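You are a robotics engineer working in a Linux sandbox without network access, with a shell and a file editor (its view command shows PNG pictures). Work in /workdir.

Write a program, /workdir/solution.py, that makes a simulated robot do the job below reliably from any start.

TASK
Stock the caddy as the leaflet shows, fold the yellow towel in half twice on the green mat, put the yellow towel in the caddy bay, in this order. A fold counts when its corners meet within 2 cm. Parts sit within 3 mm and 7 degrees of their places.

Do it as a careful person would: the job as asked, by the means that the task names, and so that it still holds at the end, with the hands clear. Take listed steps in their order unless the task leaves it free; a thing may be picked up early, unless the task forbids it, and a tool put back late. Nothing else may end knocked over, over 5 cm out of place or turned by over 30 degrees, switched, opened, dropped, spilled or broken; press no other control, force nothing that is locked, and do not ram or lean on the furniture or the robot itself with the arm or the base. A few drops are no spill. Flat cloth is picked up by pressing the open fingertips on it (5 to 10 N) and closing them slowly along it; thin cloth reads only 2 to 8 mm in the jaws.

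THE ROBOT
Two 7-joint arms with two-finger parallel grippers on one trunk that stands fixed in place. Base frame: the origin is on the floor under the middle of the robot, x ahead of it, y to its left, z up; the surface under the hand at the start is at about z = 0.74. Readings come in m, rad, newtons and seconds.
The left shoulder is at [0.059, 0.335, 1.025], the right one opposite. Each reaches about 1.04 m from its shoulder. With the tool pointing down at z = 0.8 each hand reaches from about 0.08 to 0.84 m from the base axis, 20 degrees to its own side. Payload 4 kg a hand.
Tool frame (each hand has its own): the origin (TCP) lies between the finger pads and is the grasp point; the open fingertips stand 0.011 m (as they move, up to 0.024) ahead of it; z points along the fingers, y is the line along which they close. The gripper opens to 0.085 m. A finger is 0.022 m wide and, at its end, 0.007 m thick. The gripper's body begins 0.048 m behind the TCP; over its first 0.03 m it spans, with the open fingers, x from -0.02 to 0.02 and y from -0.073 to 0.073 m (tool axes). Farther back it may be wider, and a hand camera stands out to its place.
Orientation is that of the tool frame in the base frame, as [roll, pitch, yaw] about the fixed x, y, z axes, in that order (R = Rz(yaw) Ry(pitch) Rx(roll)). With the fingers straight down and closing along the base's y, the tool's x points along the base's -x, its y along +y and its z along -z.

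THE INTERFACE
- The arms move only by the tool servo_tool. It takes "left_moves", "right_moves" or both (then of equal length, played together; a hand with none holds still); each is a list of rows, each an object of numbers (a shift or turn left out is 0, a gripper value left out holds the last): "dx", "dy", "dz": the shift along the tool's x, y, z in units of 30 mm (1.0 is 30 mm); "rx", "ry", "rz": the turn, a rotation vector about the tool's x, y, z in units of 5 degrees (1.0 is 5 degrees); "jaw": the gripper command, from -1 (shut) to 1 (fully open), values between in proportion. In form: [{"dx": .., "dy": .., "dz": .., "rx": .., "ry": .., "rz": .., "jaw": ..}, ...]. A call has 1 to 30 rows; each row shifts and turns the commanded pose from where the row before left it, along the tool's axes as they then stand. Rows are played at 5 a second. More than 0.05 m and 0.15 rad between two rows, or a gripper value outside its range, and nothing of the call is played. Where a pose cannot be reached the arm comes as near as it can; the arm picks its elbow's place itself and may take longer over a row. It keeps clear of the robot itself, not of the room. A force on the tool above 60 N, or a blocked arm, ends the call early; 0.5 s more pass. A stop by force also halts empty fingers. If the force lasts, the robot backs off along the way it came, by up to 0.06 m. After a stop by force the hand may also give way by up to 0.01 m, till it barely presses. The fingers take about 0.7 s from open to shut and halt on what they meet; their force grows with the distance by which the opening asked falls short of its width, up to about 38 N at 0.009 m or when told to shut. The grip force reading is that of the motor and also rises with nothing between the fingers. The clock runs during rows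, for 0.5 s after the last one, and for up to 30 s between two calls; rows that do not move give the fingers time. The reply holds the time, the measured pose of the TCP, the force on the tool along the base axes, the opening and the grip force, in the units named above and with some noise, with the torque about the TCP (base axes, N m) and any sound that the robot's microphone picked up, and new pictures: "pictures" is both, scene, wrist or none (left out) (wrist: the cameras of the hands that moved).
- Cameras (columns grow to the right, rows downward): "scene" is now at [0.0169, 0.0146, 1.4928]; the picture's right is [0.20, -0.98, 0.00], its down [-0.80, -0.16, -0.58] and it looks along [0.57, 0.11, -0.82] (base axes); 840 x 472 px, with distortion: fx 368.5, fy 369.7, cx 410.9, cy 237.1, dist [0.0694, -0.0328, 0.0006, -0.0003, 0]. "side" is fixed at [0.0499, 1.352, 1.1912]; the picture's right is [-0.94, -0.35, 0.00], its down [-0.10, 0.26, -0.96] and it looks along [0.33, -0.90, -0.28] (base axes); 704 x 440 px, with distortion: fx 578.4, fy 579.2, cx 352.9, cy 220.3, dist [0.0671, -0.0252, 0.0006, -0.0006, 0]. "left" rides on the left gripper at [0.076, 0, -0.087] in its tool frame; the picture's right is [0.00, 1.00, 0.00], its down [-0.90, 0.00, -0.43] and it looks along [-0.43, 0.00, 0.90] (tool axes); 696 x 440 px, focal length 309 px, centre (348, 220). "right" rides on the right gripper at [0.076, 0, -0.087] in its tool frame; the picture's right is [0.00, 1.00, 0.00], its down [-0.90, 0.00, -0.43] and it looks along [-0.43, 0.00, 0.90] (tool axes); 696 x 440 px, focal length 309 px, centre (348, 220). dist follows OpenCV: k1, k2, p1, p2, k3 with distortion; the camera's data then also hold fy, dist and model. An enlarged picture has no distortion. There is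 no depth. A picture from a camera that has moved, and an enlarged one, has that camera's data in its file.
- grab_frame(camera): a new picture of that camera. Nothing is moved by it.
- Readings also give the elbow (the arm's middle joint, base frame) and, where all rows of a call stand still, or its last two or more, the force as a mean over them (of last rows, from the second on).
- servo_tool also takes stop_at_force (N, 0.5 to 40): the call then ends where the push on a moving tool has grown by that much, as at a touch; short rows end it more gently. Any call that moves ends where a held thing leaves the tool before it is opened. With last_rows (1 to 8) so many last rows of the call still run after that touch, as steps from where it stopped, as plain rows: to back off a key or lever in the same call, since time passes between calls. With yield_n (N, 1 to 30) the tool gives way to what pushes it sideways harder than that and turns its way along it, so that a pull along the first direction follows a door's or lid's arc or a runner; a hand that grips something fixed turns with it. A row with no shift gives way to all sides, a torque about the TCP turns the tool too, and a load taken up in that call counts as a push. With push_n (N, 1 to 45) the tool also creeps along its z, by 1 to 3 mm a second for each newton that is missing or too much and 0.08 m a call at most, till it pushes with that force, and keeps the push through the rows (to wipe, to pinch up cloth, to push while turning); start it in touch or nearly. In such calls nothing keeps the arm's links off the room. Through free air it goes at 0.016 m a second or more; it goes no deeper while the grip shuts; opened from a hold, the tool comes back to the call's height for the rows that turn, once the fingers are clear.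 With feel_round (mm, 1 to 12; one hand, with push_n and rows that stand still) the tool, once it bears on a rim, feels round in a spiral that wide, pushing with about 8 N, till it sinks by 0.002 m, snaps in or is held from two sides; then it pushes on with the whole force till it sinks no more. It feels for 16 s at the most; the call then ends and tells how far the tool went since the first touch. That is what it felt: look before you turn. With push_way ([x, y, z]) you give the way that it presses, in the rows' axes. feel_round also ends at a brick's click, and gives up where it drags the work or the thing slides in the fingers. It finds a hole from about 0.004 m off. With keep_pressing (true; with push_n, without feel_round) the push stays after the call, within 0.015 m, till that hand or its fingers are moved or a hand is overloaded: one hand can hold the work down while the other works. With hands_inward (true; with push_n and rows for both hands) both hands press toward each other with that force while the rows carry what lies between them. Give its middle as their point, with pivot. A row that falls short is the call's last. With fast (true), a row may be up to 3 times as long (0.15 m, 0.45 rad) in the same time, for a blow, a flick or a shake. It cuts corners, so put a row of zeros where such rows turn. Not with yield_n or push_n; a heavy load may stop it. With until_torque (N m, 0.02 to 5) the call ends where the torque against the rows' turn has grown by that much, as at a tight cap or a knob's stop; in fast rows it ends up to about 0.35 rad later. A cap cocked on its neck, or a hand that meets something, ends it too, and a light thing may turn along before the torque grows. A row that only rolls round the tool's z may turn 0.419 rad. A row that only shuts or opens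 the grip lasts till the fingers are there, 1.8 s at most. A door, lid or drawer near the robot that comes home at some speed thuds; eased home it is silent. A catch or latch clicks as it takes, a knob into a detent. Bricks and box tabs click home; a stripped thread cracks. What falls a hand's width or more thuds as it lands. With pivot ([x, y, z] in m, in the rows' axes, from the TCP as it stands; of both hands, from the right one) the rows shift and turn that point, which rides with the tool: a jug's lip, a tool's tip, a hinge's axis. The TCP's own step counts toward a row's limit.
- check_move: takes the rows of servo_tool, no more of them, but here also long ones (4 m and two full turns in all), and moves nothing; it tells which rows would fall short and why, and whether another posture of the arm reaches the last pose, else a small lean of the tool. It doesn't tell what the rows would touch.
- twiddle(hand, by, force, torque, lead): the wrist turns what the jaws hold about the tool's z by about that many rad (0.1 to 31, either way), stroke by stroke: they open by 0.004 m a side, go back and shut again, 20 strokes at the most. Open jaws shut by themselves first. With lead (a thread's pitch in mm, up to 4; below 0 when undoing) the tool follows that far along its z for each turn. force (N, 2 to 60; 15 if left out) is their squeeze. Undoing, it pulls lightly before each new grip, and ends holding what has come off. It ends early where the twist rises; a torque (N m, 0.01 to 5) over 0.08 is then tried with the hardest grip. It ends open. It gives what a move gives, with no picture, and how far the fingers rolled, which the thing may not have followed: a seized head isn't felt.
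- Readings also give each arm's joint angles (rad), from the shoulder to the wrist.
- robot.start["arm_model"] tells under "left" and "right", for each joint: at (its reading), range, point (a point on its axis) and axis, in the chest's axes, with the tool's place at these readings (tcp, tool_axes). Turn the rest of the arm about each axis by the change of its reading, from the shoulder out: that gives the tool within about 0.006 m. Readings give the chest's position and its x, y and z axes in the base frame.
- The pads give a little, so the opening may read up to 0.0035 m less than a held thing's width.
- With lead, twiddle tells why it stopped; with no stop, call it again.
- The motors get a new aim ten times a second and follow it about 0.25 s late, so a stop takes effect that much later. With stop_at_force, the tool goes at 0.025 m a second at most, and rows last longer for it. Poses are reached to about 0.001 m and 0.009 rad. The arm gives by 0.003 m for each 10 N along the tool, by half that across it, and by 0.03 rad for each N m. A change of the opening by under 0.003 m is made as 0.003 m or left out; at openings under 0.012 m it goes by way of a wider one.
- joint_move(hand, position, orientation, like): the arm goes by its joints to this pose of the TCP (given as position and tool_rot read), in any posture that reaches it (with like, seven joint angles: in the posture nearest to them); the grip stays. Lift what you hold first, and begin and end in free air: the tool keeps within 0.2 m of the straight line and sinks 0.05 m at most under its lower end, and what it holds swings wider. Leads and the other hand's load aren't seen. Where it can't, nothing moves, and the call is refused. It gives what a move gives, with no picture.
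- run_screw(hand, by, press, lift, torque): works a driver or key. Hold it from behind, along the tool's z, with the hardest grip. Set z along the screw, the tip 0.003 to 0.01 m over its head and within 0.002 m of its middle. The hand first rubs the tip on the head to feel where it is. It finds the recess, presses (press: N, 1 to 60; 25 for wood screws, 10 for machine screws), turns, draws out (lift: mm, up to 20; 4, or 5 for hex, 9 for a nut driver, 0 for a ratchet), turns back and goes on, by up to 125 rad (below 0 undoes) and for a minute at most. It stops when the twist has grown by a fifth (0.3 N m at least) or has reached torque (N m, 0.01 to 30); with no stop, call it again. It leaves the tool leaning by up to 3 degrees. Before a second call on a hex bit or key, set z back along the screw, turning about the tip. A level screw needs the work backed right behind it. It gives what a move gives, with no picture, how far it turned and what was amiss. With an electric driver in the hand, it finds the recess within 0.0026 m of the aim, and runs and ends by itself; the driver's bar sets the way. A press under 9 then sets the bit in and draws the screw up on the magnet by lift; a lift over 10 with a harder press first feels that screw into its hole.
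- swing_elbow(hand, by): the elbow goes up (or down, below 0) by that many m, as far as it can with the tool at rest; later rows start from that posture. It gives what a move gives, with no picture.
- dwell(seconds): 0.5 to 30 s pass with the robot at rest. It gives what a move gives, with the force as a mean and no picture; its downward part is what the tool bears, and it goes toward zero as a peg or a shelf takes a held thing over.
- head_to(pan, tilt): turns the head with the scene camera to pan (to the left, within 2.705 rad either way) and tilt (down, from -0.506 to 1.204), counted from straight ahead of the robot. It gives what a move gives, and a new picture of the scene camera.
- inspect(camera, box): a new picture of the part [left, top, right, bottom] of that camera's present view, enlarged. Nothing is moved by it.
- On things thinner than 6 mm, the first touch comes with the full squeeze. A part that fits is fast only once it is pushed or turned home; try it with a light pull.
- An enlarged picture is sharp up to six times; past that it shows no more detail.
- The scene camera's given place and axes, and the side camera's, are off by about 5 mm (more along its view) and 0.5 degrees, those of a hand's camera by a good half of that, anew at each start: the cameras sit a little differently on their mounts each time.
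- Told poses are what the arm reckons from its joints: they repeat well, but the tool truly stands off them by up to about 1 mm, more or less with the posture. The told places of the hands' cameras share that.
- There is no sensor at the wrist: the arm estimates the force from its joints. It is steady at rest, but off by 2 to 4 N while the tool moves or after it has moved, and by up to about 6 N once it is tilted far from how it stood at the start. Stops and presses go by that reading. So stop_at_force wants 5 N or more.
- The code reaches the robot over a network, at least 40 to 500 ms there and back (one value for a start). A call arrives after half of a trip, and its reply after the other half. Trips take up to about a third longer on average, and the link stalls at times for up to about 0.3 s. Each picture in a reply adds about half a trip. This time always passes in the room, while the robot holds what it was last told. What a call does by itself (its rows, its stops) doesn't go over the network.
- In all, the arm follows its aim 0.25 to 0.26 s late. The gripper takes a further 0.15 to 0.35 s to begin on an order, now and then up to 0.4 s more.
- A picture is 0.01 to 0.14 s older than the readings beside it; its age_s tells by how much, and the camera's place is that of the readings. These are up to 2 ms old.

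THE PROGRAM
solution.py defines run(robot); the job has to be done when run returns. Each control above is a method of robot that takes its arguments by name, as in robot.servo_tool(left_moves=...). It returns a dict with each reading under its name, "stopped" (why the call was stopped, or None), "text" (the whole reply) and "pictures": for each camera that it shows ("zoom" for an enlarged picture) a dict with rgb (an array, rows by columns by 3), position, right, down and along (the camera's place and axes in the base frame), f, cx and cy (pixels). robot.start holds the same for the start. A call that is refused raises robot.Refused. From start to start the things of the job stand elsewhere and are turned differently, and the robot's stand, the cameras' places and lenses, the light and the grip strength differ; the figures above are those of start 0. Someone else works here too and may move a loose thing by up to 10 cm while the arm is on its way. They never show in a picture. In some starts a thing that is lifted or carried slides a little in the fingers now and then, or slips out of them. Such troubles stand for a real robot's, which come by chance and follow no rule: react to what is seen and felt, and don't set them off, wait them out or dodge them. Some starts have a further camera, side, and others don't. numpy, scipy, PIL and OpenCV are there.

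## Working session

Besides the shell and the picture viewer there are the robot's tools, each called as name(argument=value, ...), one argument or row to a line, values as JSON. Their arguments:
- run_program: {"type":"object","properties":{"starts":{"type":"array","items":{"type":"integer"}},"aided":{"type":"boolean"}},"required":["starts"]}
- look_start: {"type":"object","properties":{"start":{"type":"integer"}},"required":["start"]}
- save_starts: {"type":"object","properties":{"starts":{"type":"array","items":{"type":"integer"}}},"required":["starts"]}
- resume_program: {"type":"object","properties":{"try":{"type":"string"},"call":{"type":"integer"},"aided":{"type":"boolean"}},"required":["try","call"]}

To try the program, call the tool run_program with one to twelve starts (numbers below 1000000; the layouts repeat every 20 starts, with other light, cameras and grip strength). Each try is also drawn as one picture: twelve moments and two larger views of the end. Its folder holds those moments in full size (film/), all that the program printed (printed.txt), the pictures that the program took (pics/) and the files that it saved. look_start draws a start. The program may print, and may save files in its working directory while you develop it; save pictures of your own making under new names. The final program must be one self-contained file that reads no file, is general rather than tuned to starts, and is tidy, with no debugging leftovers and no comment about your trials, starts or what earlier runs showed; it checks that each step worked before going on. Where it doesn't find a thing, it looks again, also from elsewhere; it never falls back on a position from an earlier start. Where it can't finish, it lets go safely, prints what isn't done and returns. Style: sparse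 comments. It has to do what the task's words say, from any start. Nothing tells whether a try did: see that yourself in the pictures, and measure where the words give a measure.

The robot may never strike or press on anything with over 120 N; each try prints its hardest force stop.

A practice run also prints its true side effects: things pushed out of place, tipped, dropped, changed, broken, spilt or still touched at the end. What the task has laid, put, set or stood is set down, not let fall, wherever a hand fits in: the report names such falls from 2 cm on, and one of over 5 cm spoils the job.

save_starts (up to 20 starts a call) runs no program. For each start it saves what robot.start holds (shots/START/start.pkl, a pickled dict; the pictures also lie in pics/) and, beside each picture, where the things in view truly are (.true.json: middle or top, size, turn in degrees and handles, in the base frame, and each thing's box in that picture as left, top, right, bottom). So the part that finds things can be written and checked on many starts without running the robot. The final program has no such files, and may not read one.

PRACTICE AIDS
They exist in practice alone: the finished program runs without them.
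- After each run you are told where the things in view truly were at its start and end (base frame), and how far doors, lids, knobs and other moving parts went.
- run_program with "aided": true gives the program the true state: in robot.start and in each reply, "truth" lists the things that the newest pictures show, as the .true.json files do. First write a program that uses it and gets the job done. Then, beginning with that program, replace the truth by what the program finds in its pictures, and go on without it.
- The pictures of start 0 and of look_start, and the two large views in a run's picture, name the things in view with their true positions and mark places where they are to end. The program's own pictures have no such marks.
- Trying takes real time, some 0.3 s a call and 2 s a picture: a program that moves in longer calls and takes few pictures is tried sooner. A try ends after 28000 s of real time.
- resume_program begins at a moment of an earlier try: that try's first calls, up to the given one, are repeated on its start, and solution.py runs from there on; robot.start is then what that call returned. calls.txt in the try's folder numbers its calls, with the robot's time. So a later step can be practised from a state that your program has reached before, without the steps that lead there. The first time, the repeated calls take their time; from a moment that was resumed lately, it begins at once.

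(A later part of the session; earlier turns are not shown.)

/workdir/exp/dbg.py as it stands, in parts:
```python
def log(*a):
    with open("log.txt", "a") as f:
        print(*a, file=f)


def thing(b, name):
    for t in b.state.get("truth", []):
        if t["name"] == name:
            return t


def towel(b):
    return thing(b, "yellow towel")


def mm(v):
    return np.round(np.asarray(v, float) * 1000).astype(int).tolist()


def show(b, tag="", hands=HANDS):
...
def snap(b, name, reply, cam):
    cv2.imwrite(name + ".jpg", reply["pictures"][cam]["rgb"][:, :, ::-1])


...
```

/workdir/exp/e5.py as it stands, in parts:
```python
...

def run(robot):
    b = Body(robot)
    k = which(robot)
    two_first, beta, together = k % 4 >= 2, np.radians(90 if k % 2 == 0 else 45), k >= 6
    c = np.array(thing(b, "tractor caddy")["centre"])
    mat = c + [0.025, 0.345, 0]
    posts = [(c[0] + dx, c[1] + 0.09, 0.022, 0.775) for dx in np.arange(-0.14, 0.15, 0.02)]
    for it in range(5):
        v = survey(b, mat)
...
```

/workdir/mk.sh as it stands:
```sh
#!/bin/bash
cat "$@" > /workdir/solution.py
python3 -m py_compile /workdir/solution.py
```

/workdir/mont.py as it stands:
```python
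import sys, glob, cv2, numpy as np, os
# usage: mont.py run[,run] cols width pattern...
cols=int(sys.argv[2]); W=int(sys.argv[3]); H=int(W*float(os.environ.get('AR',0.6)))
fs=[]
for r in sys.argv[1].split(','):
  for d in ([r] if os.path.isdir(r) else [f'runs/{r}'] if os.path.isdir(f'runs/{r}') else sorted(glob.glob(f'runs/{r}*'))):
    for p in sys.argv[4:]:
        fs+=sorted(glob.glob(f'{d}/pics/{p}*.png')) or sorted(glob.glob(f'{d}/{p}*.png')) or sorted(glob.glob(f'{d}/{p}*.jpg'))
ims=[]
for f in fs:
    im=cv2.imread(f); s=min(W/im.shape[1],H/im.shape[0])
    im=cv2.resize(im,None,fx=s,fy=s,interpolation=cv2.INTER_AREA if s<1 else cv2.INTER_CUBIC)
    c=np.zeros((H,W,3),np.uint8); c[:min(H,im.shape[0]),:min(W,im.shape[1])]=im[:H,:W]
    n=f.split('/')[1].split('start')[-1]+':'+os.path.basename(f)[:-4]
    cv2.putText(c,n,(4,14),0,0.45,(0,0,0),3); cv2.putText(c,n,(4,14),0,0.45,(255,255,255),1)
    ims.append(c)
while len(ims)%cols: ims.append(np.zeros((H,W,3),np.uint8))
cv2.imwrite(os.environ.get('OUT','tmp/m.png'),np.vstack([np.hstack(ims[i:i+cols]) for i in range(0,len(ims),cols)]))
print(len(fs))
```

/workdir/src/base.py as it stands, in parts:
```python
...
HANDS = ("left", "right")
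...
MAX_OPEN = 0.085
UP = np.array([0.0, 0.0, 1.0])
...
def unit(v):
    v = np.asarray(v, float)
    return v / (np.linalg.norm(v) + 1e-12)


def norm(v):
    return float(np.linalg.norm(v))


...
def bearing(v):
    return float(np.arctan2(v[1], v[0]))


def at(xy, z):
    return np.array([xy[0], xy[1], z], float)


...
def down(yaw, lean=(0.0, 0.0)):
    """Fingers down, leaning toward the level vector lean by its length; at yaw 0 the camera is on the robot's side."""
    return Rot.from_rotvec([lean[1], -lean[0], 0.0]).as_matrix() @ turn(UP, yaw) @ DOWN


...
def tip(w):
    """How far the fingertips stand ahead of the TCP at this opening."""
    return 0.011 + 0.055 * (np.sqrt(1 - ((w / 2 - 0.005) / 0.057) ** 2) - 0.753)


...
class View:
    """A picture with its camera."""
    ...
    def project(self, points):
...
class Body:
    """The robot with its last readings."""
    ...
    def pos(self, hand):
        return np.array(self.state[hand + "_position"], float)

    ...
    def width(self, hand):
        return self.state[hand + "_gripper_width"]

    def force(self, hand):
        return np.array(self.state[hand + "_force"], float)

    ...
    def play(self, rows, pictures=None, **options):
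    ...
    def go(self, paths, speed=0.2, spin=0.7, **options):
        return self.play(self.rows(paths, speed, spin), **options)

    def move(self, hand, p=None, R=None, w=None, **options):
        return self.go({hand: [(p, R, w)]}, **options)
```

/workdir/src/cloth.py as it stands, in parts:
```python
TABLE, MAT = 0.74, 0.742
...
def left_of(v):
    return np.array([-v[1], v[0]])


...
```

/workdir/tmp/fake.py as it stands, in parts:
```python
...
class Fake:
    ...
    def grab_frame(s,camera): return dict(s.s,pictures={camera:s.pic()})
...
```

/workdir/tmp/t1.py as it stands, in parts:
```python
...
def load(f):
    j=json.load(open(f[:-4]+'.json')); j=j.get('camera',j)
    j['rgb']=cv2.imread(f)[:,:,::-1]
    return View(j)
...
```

View /workdir/tmp/m.png

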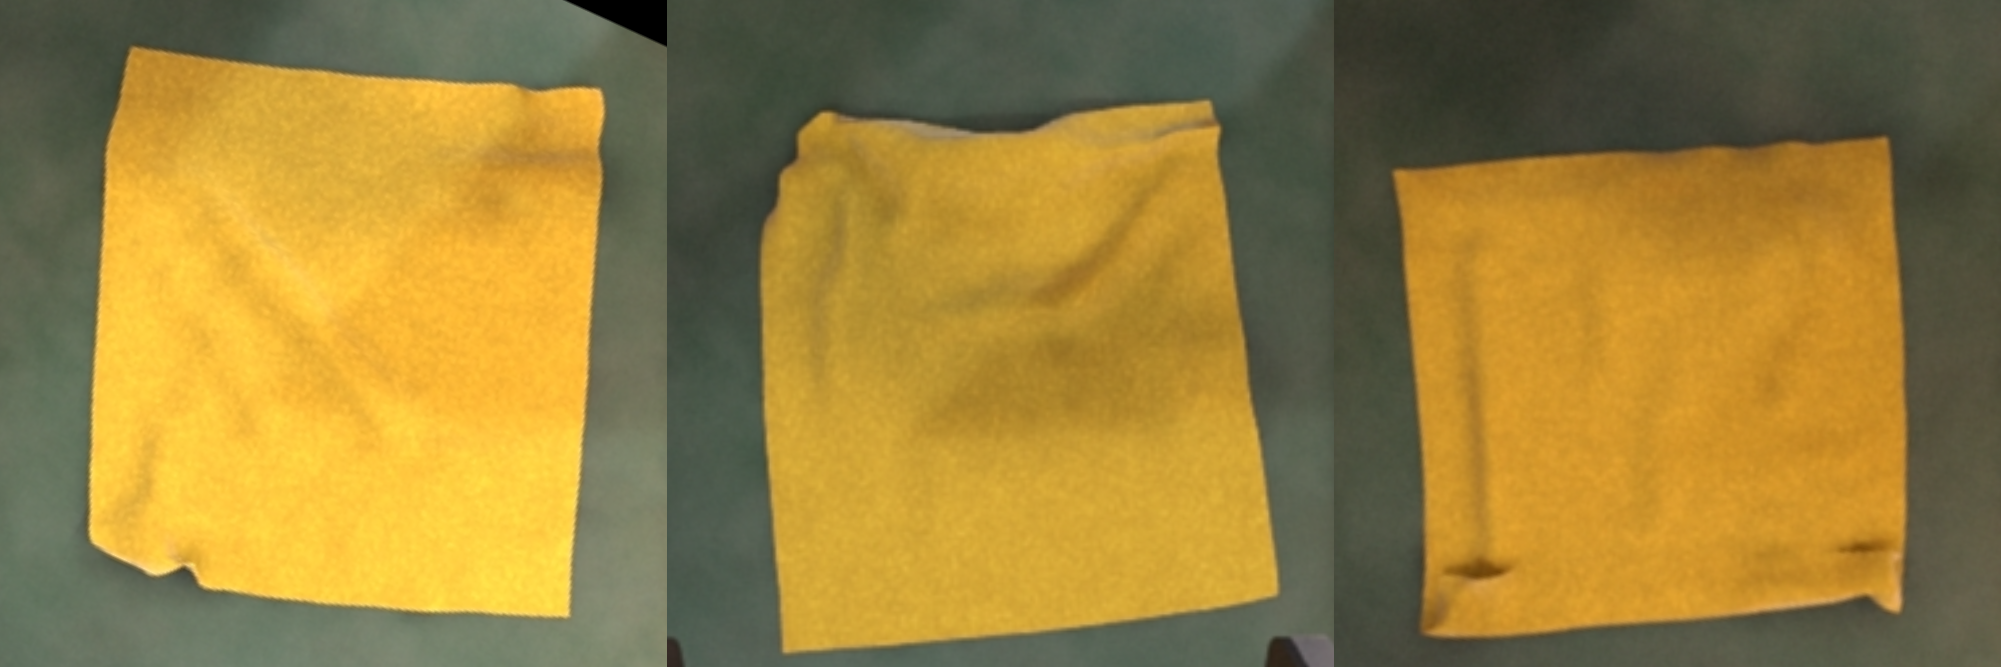

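```bash
cd /workdir && python3 - <<'E'
import re,ast,numpy as np,glob
for s in range(12):
    C=np.array([ast.literal_eval(m) for f in glob.glob(f'runs/0*_start{s}/log.txt') for m in re.findall(r'\[\[.*\]\]',open(f).read())],float)
    d=lambda i,j: np.sort(np.linalg.norm(C[:,i]-C[:,j],axis=1))[::-1][[0,2]].round().astype(int).tolist()
    print(s,d(0,1),d(2,3),'|',d(1,2),d(3,0),'|',d(0,2),d(1,3))
E
python3 - <<'E'
import json,glob
for f in glob.glob('/workdir/shots/9/pics/*scene.true.json'):
    for t in json.load(open(f))['things']:
        if 'towel' in t['name']: print(t)
E
```

```text
0 [297, 292] [236, 222] | [286, 284] [299, 290] | [407, 395] [366, 361]
1 [290, 271] [282, 264] | [315, 302] [316, 310] | [418, 410] [405, 398]
2 [271, 262] [261, 254] | [295, 283] [263, 259] | [361, 349] [394, 360]
3 [265, 257] [268, 266] | [210, 193] [303, 300] | [332, 317] [366, 366]
4 [246, 228] [247, 227] | [306, 299] [287, 285] | [414, 377] [346, 340]
5 [284, 282] [245, 241] | [319, 296] [293, 289] | [393, 389] [334, 326]
6 [288, 270] [235, 235] | [286, 280] [278, 259] | [347, 313] [379, 379]
7 [270, 250] [233, 229] | [285, 282] [255, 250] | [360, 358] [310, 305]
8 [171, 170] [282, 253] | [313, 307] [286, 266] | [248, 233] [351, 345]
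9 [281, 274] [287, 283] | [304, 293] [322, 315] | [431, 420] [399, 393]
10 [281, 278] [281, 278] | [286, 282] [267, 262] | [385, 380] [383, 369]
11 [294, 286] [275, 259] | [288, 261] [284, 264] | [404, 375] [380, 367]
{'name': 'yellow towel', 'centre': [0.54, 0.152, 0.762], 'corners': [[0.474, 0.103, 0.756], [0.535, 0.056, 0.765], [0.647, 0.198, 0.753], [0.578, 0.257, 0.758]], 'top_z': 0.795, 'own_corners': [[0.523, 0.165, 0.743], [0.498, 0.055, 0.775], [0.495, 0.051, 0.782], [0.634, 0.211, 0.743]], 'lies_open': 0.27, 'box': [248, 189, 339, 249]}
```

```bash
cd /workdir && python3 - <<'E'
s=open('exp/e5.py').read()
open('exp/t5.py','w').write(s[:s.index('def run(')])
E
cat > exp/e6.py <<'E'


def peek(b, name, p, cam="right", half=0.06):
    v = View(b.robot.grab_frame(camera=cam)["pictures"][cam])
    c = v.project(p)
    r = half * 309 / norm(v.pos - p)
    z = b.robot.inspect(camera=cam, box=[int(c[0] - r), int(c[1] - 0.63 * r), int(c[0] + r), int(c[1] + 0.63 * r)])
    snap(b, name, z, "zoom")


def run(robot):
    b = Body(robot)
    k = np.array([0.674, 0.261])
    n = 0
    for xy, w in (((0.647, 0.243), 0.04), ((0.50, 0.26), 0.06)):
        xy = np.array(xy)
        R = down(np.pi / 2)
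        p = at(xy, MAT) - tip(w) * R[:, 2]
        b.go({"left": [(p + 0.1 * UP, R, w), (p + 0.005 * UP,)], "right": [(at(xy + [-0.02, -0.15], 0.95), down(-np.pi / 2, [0, 0.9]), 0.085), (at(xy + [0, -0.12], 0.80), down(-np.pi / 2, [0, 1.25]))]})
        b.play({"left": [{"jaw": b.jaw["left"]}] * 2}, push_n=7)
        show(b, "pressed", ["left"])
        for ww in (0.7 * w, 0.4 * w, 0.0):
            b.play({"left": [{"jaw": 2 * ww / MAX_OPEN - 1}] * 3}, push_n=7)
            show(b, "closed", ["left"])
            peek(b, "p%02d" % n, at(xy, 0.755)); n += 1
        b.move("left", b.pos("left") + 0.03 * UP)
        show(b, "lifted", ["left"])
        peek(b, "p%02d" % n, at(xy, 0.77)); n += 1
        b.go({"left": [(p + 0.003 * UP,)] + [(None, None, w)] * 4 + [(p + 0.06 * UP,)]})
        show(b, "released", ["left"])
        peek(b, "p%02d" % n, at(xy, 0.755)); n += 1
E
./mk.sh src/base.py src/see.py src/cloth.py exp/dbg.py exp/t5.py exp/e6.py
```

```text
(no output)
```

resume_program(
  try="010_start9",
  call=29,
  aided=true,
)

```text
start 9: the program ran to its end; ended at 127 s after 34 calls; force stops 1, the hardest at 60 N; side effects: caddy towel is still touched; picture: runs/011_start9/film.png
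truly, at the start (base frame, m): mix oil bottle middle [0.531, -0.394, 0.789], turned 168.0 degrees; mix oil bottle middle [0.428, -0.384, 0.789], turned -172.0 degrees; fuel stabilizer bottle middle [0.61, -0.5, 0.796], turned 11.0 degrees; grease jar middle [0.677, -0.365, 0.769], turned -105.0 degrees; plug socket middle [0.35, -0.535, 0.771], turned -89.0 degrees; long spark plug middle [0.36, -0.382, 0.787], turned 0.0 degrees; long spark plug middle [0.36, -0.43, 0.787], turned 0.0 degrees; tire gauge middle [0.36, -0.478, 0.808], turned 0.0 degrees; yellow towel middle [0.54, 0.152, 0.762], its own corners [[0.523, 0.165, 0.743], [0.498, 0.055, 0.775], [0.495, 0.051, 0.782], [0.634, 0.211, 0.743]], 27% lying open; green mat top [0.5, 0.135, 0.742], turned -90.0 degrees; caddy bay top [0.419, -0.21, 0.744], turned -90.0 degrees; tractor caddy middle [0.475, -0.21, 0.757], turned -90.0 degrees
truly, at the end (base frame, m): mix oil bottle middle [0.531, -0.394, 0.789], turned 168.0 degrees; mix oil bottle middle [0.428, -0.384, 0.789], turned -172.0 degrees; fuel stabilizer bottle middle [0.61, -0.5, 0.796], turned 11.0 degrees; grease jar middle [0.677, -0.365, 0.769], turned -105.0 degrees; plug socket middle [0.35, -0.535, 0.771], turned -89.0 degrees; long spark plug middle [0.36, -0.382, 0.787], turned 0.0 degrees; long spark plug middle [0.36, -0.43, 0.787], turned 0.0 degrees; tire gauge middle [0.36, -0.478, 0.808], turned 0.0 degrees; yellow towel middle [0.511, 0.139, 0.745], its own corners [[0.335, 0.022, 0.743], [0.402, 0.279, 0.743], [0.66, 0.271, 0.744], [0.652, -0.02, 0.743]], 88% lying open; green mat top [0.5, 0.135, 0.742], turned -90.0 degrees; caddy bay top [0.419, -0.21, 0.744], turned -90.0 degrees; starter pawl box middle [0.4, 0.5, 0.75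], turned 7.0 degrees; tractor caddy middle [0.475, -0.21, 0.757], turned -90.0 degrees
```

```bash
cd /workdir && cut -c1-170 runs/011_start9/log.txt; python3 mont.py 011 5 390 p0
```

```text
pressed t 92.1 
    left [647, 243, 766] yaw 90 lean 0 F [-2.6, -0.3, 4.4] w 0.04 g 0.2
    towel [[333, -3, 743], [381, 265, 743], [674, 261, 743], [649, -21, 743]] 0.96 0.76
closed t 94.1 
    left [649, 242, 767] yaw 90 lean 0 F [-1.5, 0.5, 7.0] w 0.0281 g 2.4
    towel [[333, -3, 743], [381, 265, 743], [672, 261, 743], [649, -21, 743]] 0.96 0.76
closed t 96.4 
    left [648, 242, 768] yaw 90 lean 0 F [-3.3, 1.5, 7.2] w 0.0161 g 2.1
    towel [[333, -3, 743], [381, 265, 743], [666, 260, 743], [649, -21, 743]] 0.95 0.76
closed t 102.8 
    left [648, 242, 768] yaw 90 lean 0 F [-3.4, 0.9, 7.2] w 0.0068 g 2.2
    towel [[334, 0, 743], [381, 265, 743], [660, 261, 743], [649, -21, 743]] 0.94 0.76
lifted t 104.6 
    left [647, 243, 794] yaw 90 lean 0 F [-3.0, 0.4, -0.6] w 0.0023 g 22.7
    towel [[336, 3, 743], [381, 266, 743], [656, 264, 760], [650, -22, 743]] 0.92 0.781
released t 107.7 
    left [646, 243, 825] yaw 90 lean 0 F [-0.7, 1.6, -1.6] w 0.0403 g 0.1
    towel [[336, 3, 743], [381, 266, 743], [672, 263, 743], [650, -22, 743]] 0.93 0.761
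pressed t 111.9 
    left [501, 259, 762] yaw 90 lean 0 F [-1.6, -1.3, 5.2] w 0.0608 g 2.0
    towel [[336, 3, 743], [381, 266, 743], [672, 263, 743], [650, -22, 743]] 0.93 0.761
closed t 114.2 
    left [501, 259, 766] yaw 90 lean 0 F [-3.6, -1.9, 6.1] w 0.0432 g 3.4
    towel [[336, 4, 743], [383, 269, 743], [672, 264, 743], [650, -22, 743]] 0.93 0.759
closed t 116.8 
    left [501, 259, 768] yaw 90 lean 0 F [-4.0, -0.6, 7.0] w 0.0247 g 2.7
    towel [[334, 8, 743], [388, 275, 743], [673, 264, 743], [650, -22, 743]] 0.92 0.762
closed t 123.3 
    left [503, 259, 768] yaw 90 lean 1 F [-1.6, -1.1, 6.8] w 0.0029 g 8.3
    towel [[335, 20, 743], [398, 278, 743], [666, 269, 744], [650, -22, 743]] 0.89 0.769
lifted t 124.6 
    left [501, 259, 795] yaw 90 lean 0 F [-1.4, 0.3, -0.9] w 0.0029 g 8.4
    towel [[335, 22, 743], [402, 279, 743], [660, 271, 744], [652, -20, 743]] 0.88 0.796
      > 126.1 stops so far: 1, the hardest at 60 N
      > 126.1 stopped in row 2 (left hand): the force on the tool passed its limit at 60 N (the readings are from after the stop); the commanded pose is now the measured 
released t 126.1 stopped in row 2 (left hand): the force on the tool passed its limit a
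    left [499, 260, 768] yaw 90 lean 0 F [-2.6, -0.5, 1.1] w 0.0031 g 1.4
    towel [[335, 22, 743], [402, 279, 743], [660, 271, 744], [652, -20, 743]] 0.88 0.769
10
```

View /workdir/tmp/m.png

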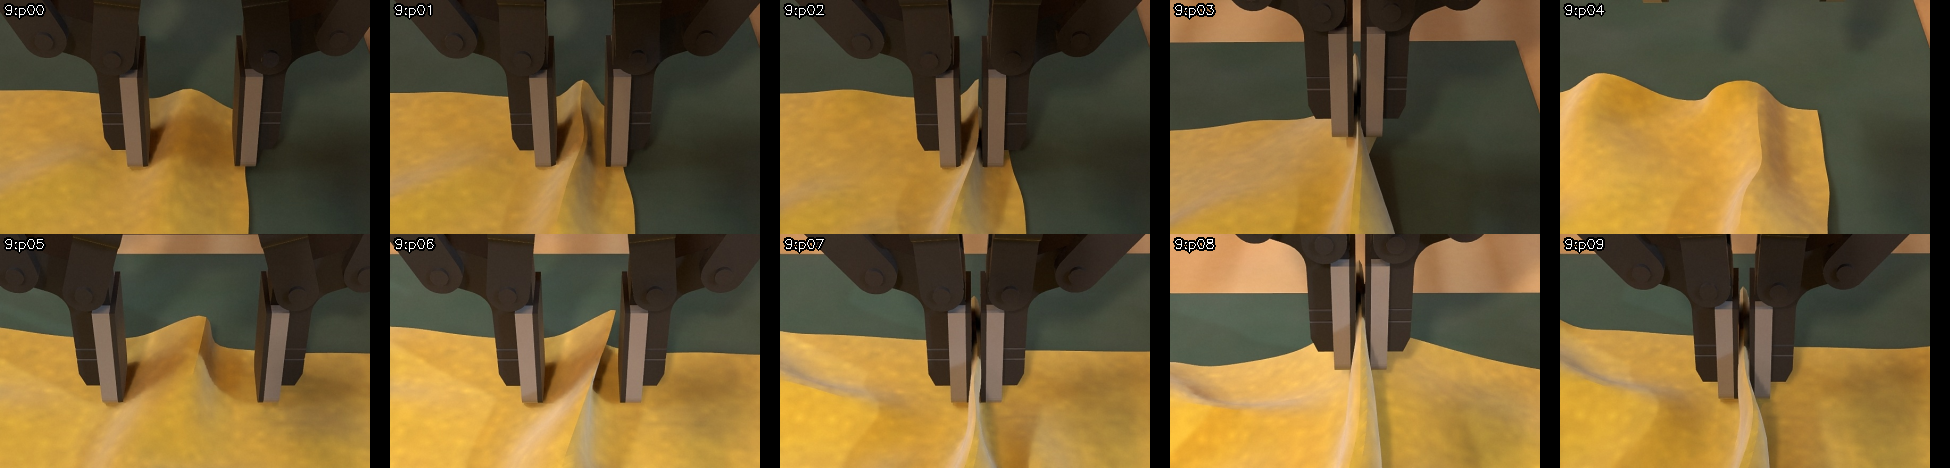

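```bash
cd /workdir && cat > exp/e7.py <<'E'


def run(robot):
    b = Body(robot)
    mat = np.array(thing(b, "tractor caddy")["centre"]) + [0.025, 0.345, 0] if thing(b, "tractor caddy") else None
    cs = np.array(towel(b)["own_corners"])[:, :2]
    c = cs.mean(0)
    near = cs[np.argsort(cs[:, 0])[:2]]
    near = near[np.argsort(-near[:, 1])]
    e = unit(near[0] - near[1]); n = -left_of(e)
    def st(tag):
        log("   ", tag, b.state["clock"], [(b.width(h), b.state[h + "_grasp_force"], b.force(h)[2]) for h in HANDS])
    for v, (w, f, ws, rise) in enumerate([(0.04, 6, [0.033, 0.026, 0.019, 0.012], 0.0015), (0.04, 6, [0.033, 0.026, 0.019, 0.013, 0.009, 0.005], 0), (0.04, 4, [0.03, 0.02, 0.01], 0),
                                       (0.04, 6, [0.01], 0.002), (0.03, 6, [0.02, 0.01], 0.002), (0.04, 6, [], 0)]):
        cs = np.array(towel(b)["own_corners"])[:, :2]
        near = cs[np.argsort(cs[:, 0])[:2]]
        near = near[np.argsort(-near[:, 1])]
        log("variant", v, mm(near))
        G = {}
        for h, k, s in zip(HANDS, near, (-1, 1)):
            R = down(bearing(e) + (0 if h == "left" else np.pi))
            G[h] = at(k + s * 0.02 * e + (w / 2 + 0.008) * n, MAT + tip(w)), R
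        b.go({h: [(p + 0.05 * UP, R, w), (p + 0.004 * UP,)] for h, (p, R) in G.items()})
        rows = {}
        for h, (p, R) in G.items():
            share = float(np.sign(R[:2, 1] @ n))
            W = [w] + ws
            rows[h] = [{"jaw": b.jaw[h]}] * 3 + [{"dy": share * (a - c) / 2 / 0.03, "jaw": 2 * c / MAX_OPEN - 1} for a, c in zip(W, W[1:])]
        if not rise:
            for h in rows:
                rows[h].append({"jaw": -1})
        b.play(rows, push_n=f)
        st("pushed")
        if rise:
            b.play({h: [{"dz": -rise / 0.03, "jaw": b.jaw[h]}, {"jaw": -1}] for h in HANDS})
            st("shut")
        P = {h: b.pos(h) for h in HANDS}
        b.go({h: [(P[h] + 0.04 * UP,)] for h in HANDS}, speed=0.08)
        st("lifted")
        b.go({h: [(P[h] + at(-0.012 * n, 0.003),), (P[h] + at(-0.025 * n, 0.003), None, w), (None,), (None,), (P[h] + at(-0.025 * n, 0.04),)] for h in HANDS}, speed=0.1, pictures="wrist")
E
./mk.sh src/base.py src/see.py src/cloth.py exp/dbg.py exp/t5.py exp/e7.py
```

```text
(no output)
```

resume_program(
  try="010_start9",
  call=29,
  aided=true,
)

```text
start 9: the program ran to its end; ended at 151 s after 27 calls; force stops 0; side effects: caddy towel is still touched; picture: runs/012_start9/film.png
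truly, at the start (base frame, m): mix oil bottle middle [0.531, -0.394, 0.789], turned 168.0 degrees; mix oil bottle middle [0.428, -0.384, 0.789], turned -172.0 degrees; fuel stabilizer bottle middle [0.61, -0.5, 0.796], turned 11.0 degrees; grease jar middle [0.677, -0.365, 0.769], turned -105.0 degrees; plug socket middle [0.35, -0.535, 0.771], turned -89.0 degrees; long spark plug middle [0.36, -0.382, 0.787], turned 0.0 degrees; long spark plug middle [0.36, -0.43, 0.787], turned 0.0 degrees; tire gauge middle [0.36, -0.478, 0.808], turned 0.0 degrees; yellow towel middle [0.54, 0.152, 0.762], its own corners [[0.523, 0.165, 0.743], [0.498, 0.055, 0.775], [0.495, 0.051, 0.782], [0.634, 0.211, 0.743]], 27% lying open; green mat top [0.5, 0.135, 0.742], turned -90.0 degrees; caddy bay top [0.419, -0.21, 0.744], turned -90.0 degrees; tractor caddy middle [0.475, -0.21, 0.757], turned -90.0 degrees
truly, at the end (base frame, m): mix oil bottle middle [0.531, -0.394, 0.789], turned 168.0 degrees; mix oil bottle middle [0.428, -0.384, 0.789], turned -172.0 degrees; fuel stabilizer bottle middle [0.61, -0.5, 0.796], turned 11.0 degrees; grease jar middle [0.677, -0.365, 0.769], turned -105.0 degrees; plug socket middle [0.35, -0.535, 0.771], turned -89.0 degrees; long spark plug middle [0.36, -0.382, 0.787], turned 0.0 degrees; long spark plug middle [0.36, -0.43, 0.787], turned 0.0 degrees; tire gauge middle [0.36, -0.478, 0.808], turned 0.0 degrees; yellow towel middle [0.423, 0.142, 0.749], its own corners [[0.36, -0.004, 0.745], [0.364, 0.273, 0.755], [0.561, 0.28, 0.744], [0.558, -0.007, 0.743]], 69% lying open; green mat top [0.5, 0.135, 0.742], turned -90.0 degrees; caddy bay top [0.419, -0.21, 0.744], turned -90.0 degrees; starter pawl box middle [0.4, 0.5,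 0.75], turned 7.0 degrees; tractor caddy middle [0.475, -0.21, 0.757], turned -90.0 degrees
```

resume_program(
  try="010_start0",
  call=20,
  aided=true,
)

```text
start 0: the program ran to its end; ended at 145 s after 27 calls; force stops 0; side effects: none; picture: runs/013_start0/film.png
truly, at the start (base frame, m): mix oil bottle middle [0.643, -0.261, 0.789], turned -168.0 degrees; mix oil bottle middle [0.756, -0.239, 0.789], turned 22.0 degrees; fuel stabilizer bottle middle [0.402, -0.228, 0.796], turned 96.0 degrees; grease jar middle [0.553, -0.246, 0.769], turned -61.0 degrees; plug socket middle [0.409, -0.165, 0.771], turned -177.0 degrees; long spark plug middle [0.46, -0.182, 0.787], turned 0.0 degrees; long spark plug middle [0.46, -0.23, 0.787], turned 0.0 degrees; tire gauge middle [0.46, -0.278, 0.808], turned 0.0 degrees; yellow towel middle [0.635, 0.331, 0.764], its own corners [[0.618, 0.339, 0.743], [0.616, 0.234, 0.75], [0.602, 0.24, 0.759], [0.692, 0.39, 0.743]], 24% lying open; green mat top [0.6, 0.335, 0.742], turned -90.0 degrees; caddy bay top [0.519, -0.01, 0.744], turned -90.0 degrees; tractor caddy middle [0.575, -0.01, 0.757], turned -90.0 degrees
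truly, at the end (base frame, m): mix oil bottle middle [0.643, -0.261, 0.789], turned -168.0 degrees; mix oil bottle middle [0.756, -0.239, 0.789], turned 22.0 degrees; fuel stabilizer bottle middle [0.402, -0.228, 0.796], turned 96.0 degrees; grease jar middle [0.553, -0.246, 0.769], turned -61.0 degrees; plug socket middle [0.409, -0.165, 0.771], turned -177.0 degrees; long spark plug middle [0.46, -0.182, 0.787], turned 0.0 degrees; long spark plug middle [0.46, -0.23, 0.787], turned 0.0 degrees; tire gauge middle [0.46, -0.278, 0.808], turned 0.0 degrees; yellow towel middle [0.497, 0.312, 0.746], its own corners [[0.394, 0.451, 0.746], [0.423, 0.172, 0.743], [0.659, 0.185, 0.743], [0.621, 0.433, 0.743]], 77% lying open; caddy bay top [0.519, -0.01, 0.744], turned -90.0 degrees; tractor caddy middle [0.575, -0.01, 0.757], turned -90.0 degrees; starter pawl box middle [0.5, 0.7, 0.75], turned 7.0 degrees
```

```bash
cd /workdir; ls -la --time-style=full-iso runs/012*/log.txt runs/013*/log.txt; cut -c1-170 runs/012*/log.txt runs/013*/log.txt | sed 's/np.float64//g'
```

```text
-rw-r--r-- 1 agent agent 1557 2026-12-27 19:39:38.950448424 +0000 runs/012_start9/log.txt
-rw-r--r-- 1 agent agent 1438 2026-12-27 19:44:53.245454635 +0000 runs/013_start0/log.txt
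variant 0 [[381, 265], [333, -3]]
    pushed 91.7 [(0.0125, 2.3, (9.3)), (0.0125, 2.4, (6.6))]
    shut 97.6 [(0.0036, 2.7, (6.4)), (0.0039, 4.3, (5.2))]
    lifted 99.3 [(0.0021, 22.8, (0.1)), (0.0023, 23.2, (-2.1))]
variant 1 [[408, 264], [335, 2]]
    pushed 110.2 [(0.0052, 4.6, (6.2)), (0.0039, 6.8, (5.8))]
    lifted 112.0 [(0.0021, 22.8, (-1.6)), (0.0039, 7.6, (-2.4))]
variant 2 [[385, 264], [336, 2]]
    pushed 122.3 [(0.0031, 8.5, (3.0)), (0.0047, 2.6, (3.6))]
    lifted 124.0 [(0.0031, 8.4, (-1.8)), (0.0031, 22.8, (-2.4))]
variant 3 [[368, 268], [365, 0]]
    pushed 130.3 [(0.0127, 7.1, (12.6)), (0.0109, 3.7, (6.2))]
    shut 131.7 [(0.0091, 22.1, (7.8)), (0.0065, 13.0, (3.6))]
    lifted 133.0 [(0.0031, 8.3, (-1.7)), (0.0029, 4.7, (-2.1))]
variant 4 [[378, 265], [366, -3]]
    pushed 138.9 [(0.0075, 2.0, (7.3)), (0.012, 3.2, (6.1))]
    shut 140.3 [(0.0021, 15.5, (2.6)), (0.0088, 16.6, (2.4))]
    lifted 141.6 [(0.0021, 15.3, (0.2)), (0.0031, 3.6, (-0.6))]
variant 5 [[368, 267], [363, -4]]
    pushed 147.6 [(0.0029, 23.4, (5.9)), (0.0, 17.2, (6.1))]
      > 148.8 stopped in row 3 (right hand): the held thing left the tool; the commanded pose is now the measured one
    lifted 148.8 [(0.0029, 22.6, (-0.4)), (0.0, 16.2, (-0.8))]
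variant 0 [[413, 461], [446, 166]]
    pushed 74.0 [(0.0116, 2.0, (5.5)), (0.0116, 0.1, (8.1))]
    shut 80.0 [(0.0029, 10.5, (2.5)), (0.0029, 5.6, (5.5))]
    lifted 81.4 [(0.0023, 10.9, (-2.0)), (0.0029, 5.5, (0.0))]
variant 1 [[435, 463], [459, 181]]
    pushed 89.2 [(0.0, 30.7, (5.2)), (0.002, 37.7, (5.8))]
    lifted 90.6 [(0.0, 31.0, (-2.5)), (0.002, 38.0, (0.1))]
variant 2 [[425, 453], [450, 186]]
    pushed 101.7 [(0.0029, 5.6, (5.0)), (0.002, 37.5, (4.4))]
    lifted 103.1 [(0.0029, 5.6, (-1.6)), (0.002, 37.7, (0.3))]
variant 3 [[411, 453], [476, 186]]
    pushed 109.5 [(0.0113, 5.5, (5.5)), (0.0119, 2.2, (7.3))]
    shut 115.5 [(0.0029, 4.3, (2.1)), (0.002, 16.4, (3.1))]
    lifted 116.8 [(0.0029, 3.8, (0.2)), (0.002, 16.5, (-0.5))]
variant 4 [[401, 453], [467, 182]]
    pushed 123.0 [(0.0104, 0.5, (5.0)), (0.0075, 2.8, (8.2))]
    shut 129.0 [(0.0029, 9.5, (-0.2)), (0.002, 24.9, (3.9))]
    lifted 130.4 [(0.0029, 9.1, (-1.5)), (0.002, 25.4, (-1.6))]
variant 5 [[402, 452], [449, 180]]
    pushed 140.6 [(0.0041, 11.6, (5.7)), (0.0023, 5.6, (6.4))]
    lifted 142.1 [(0.0041, 11.6, (-1.0)), (0.0023, 5.9, (-1.3))]
```

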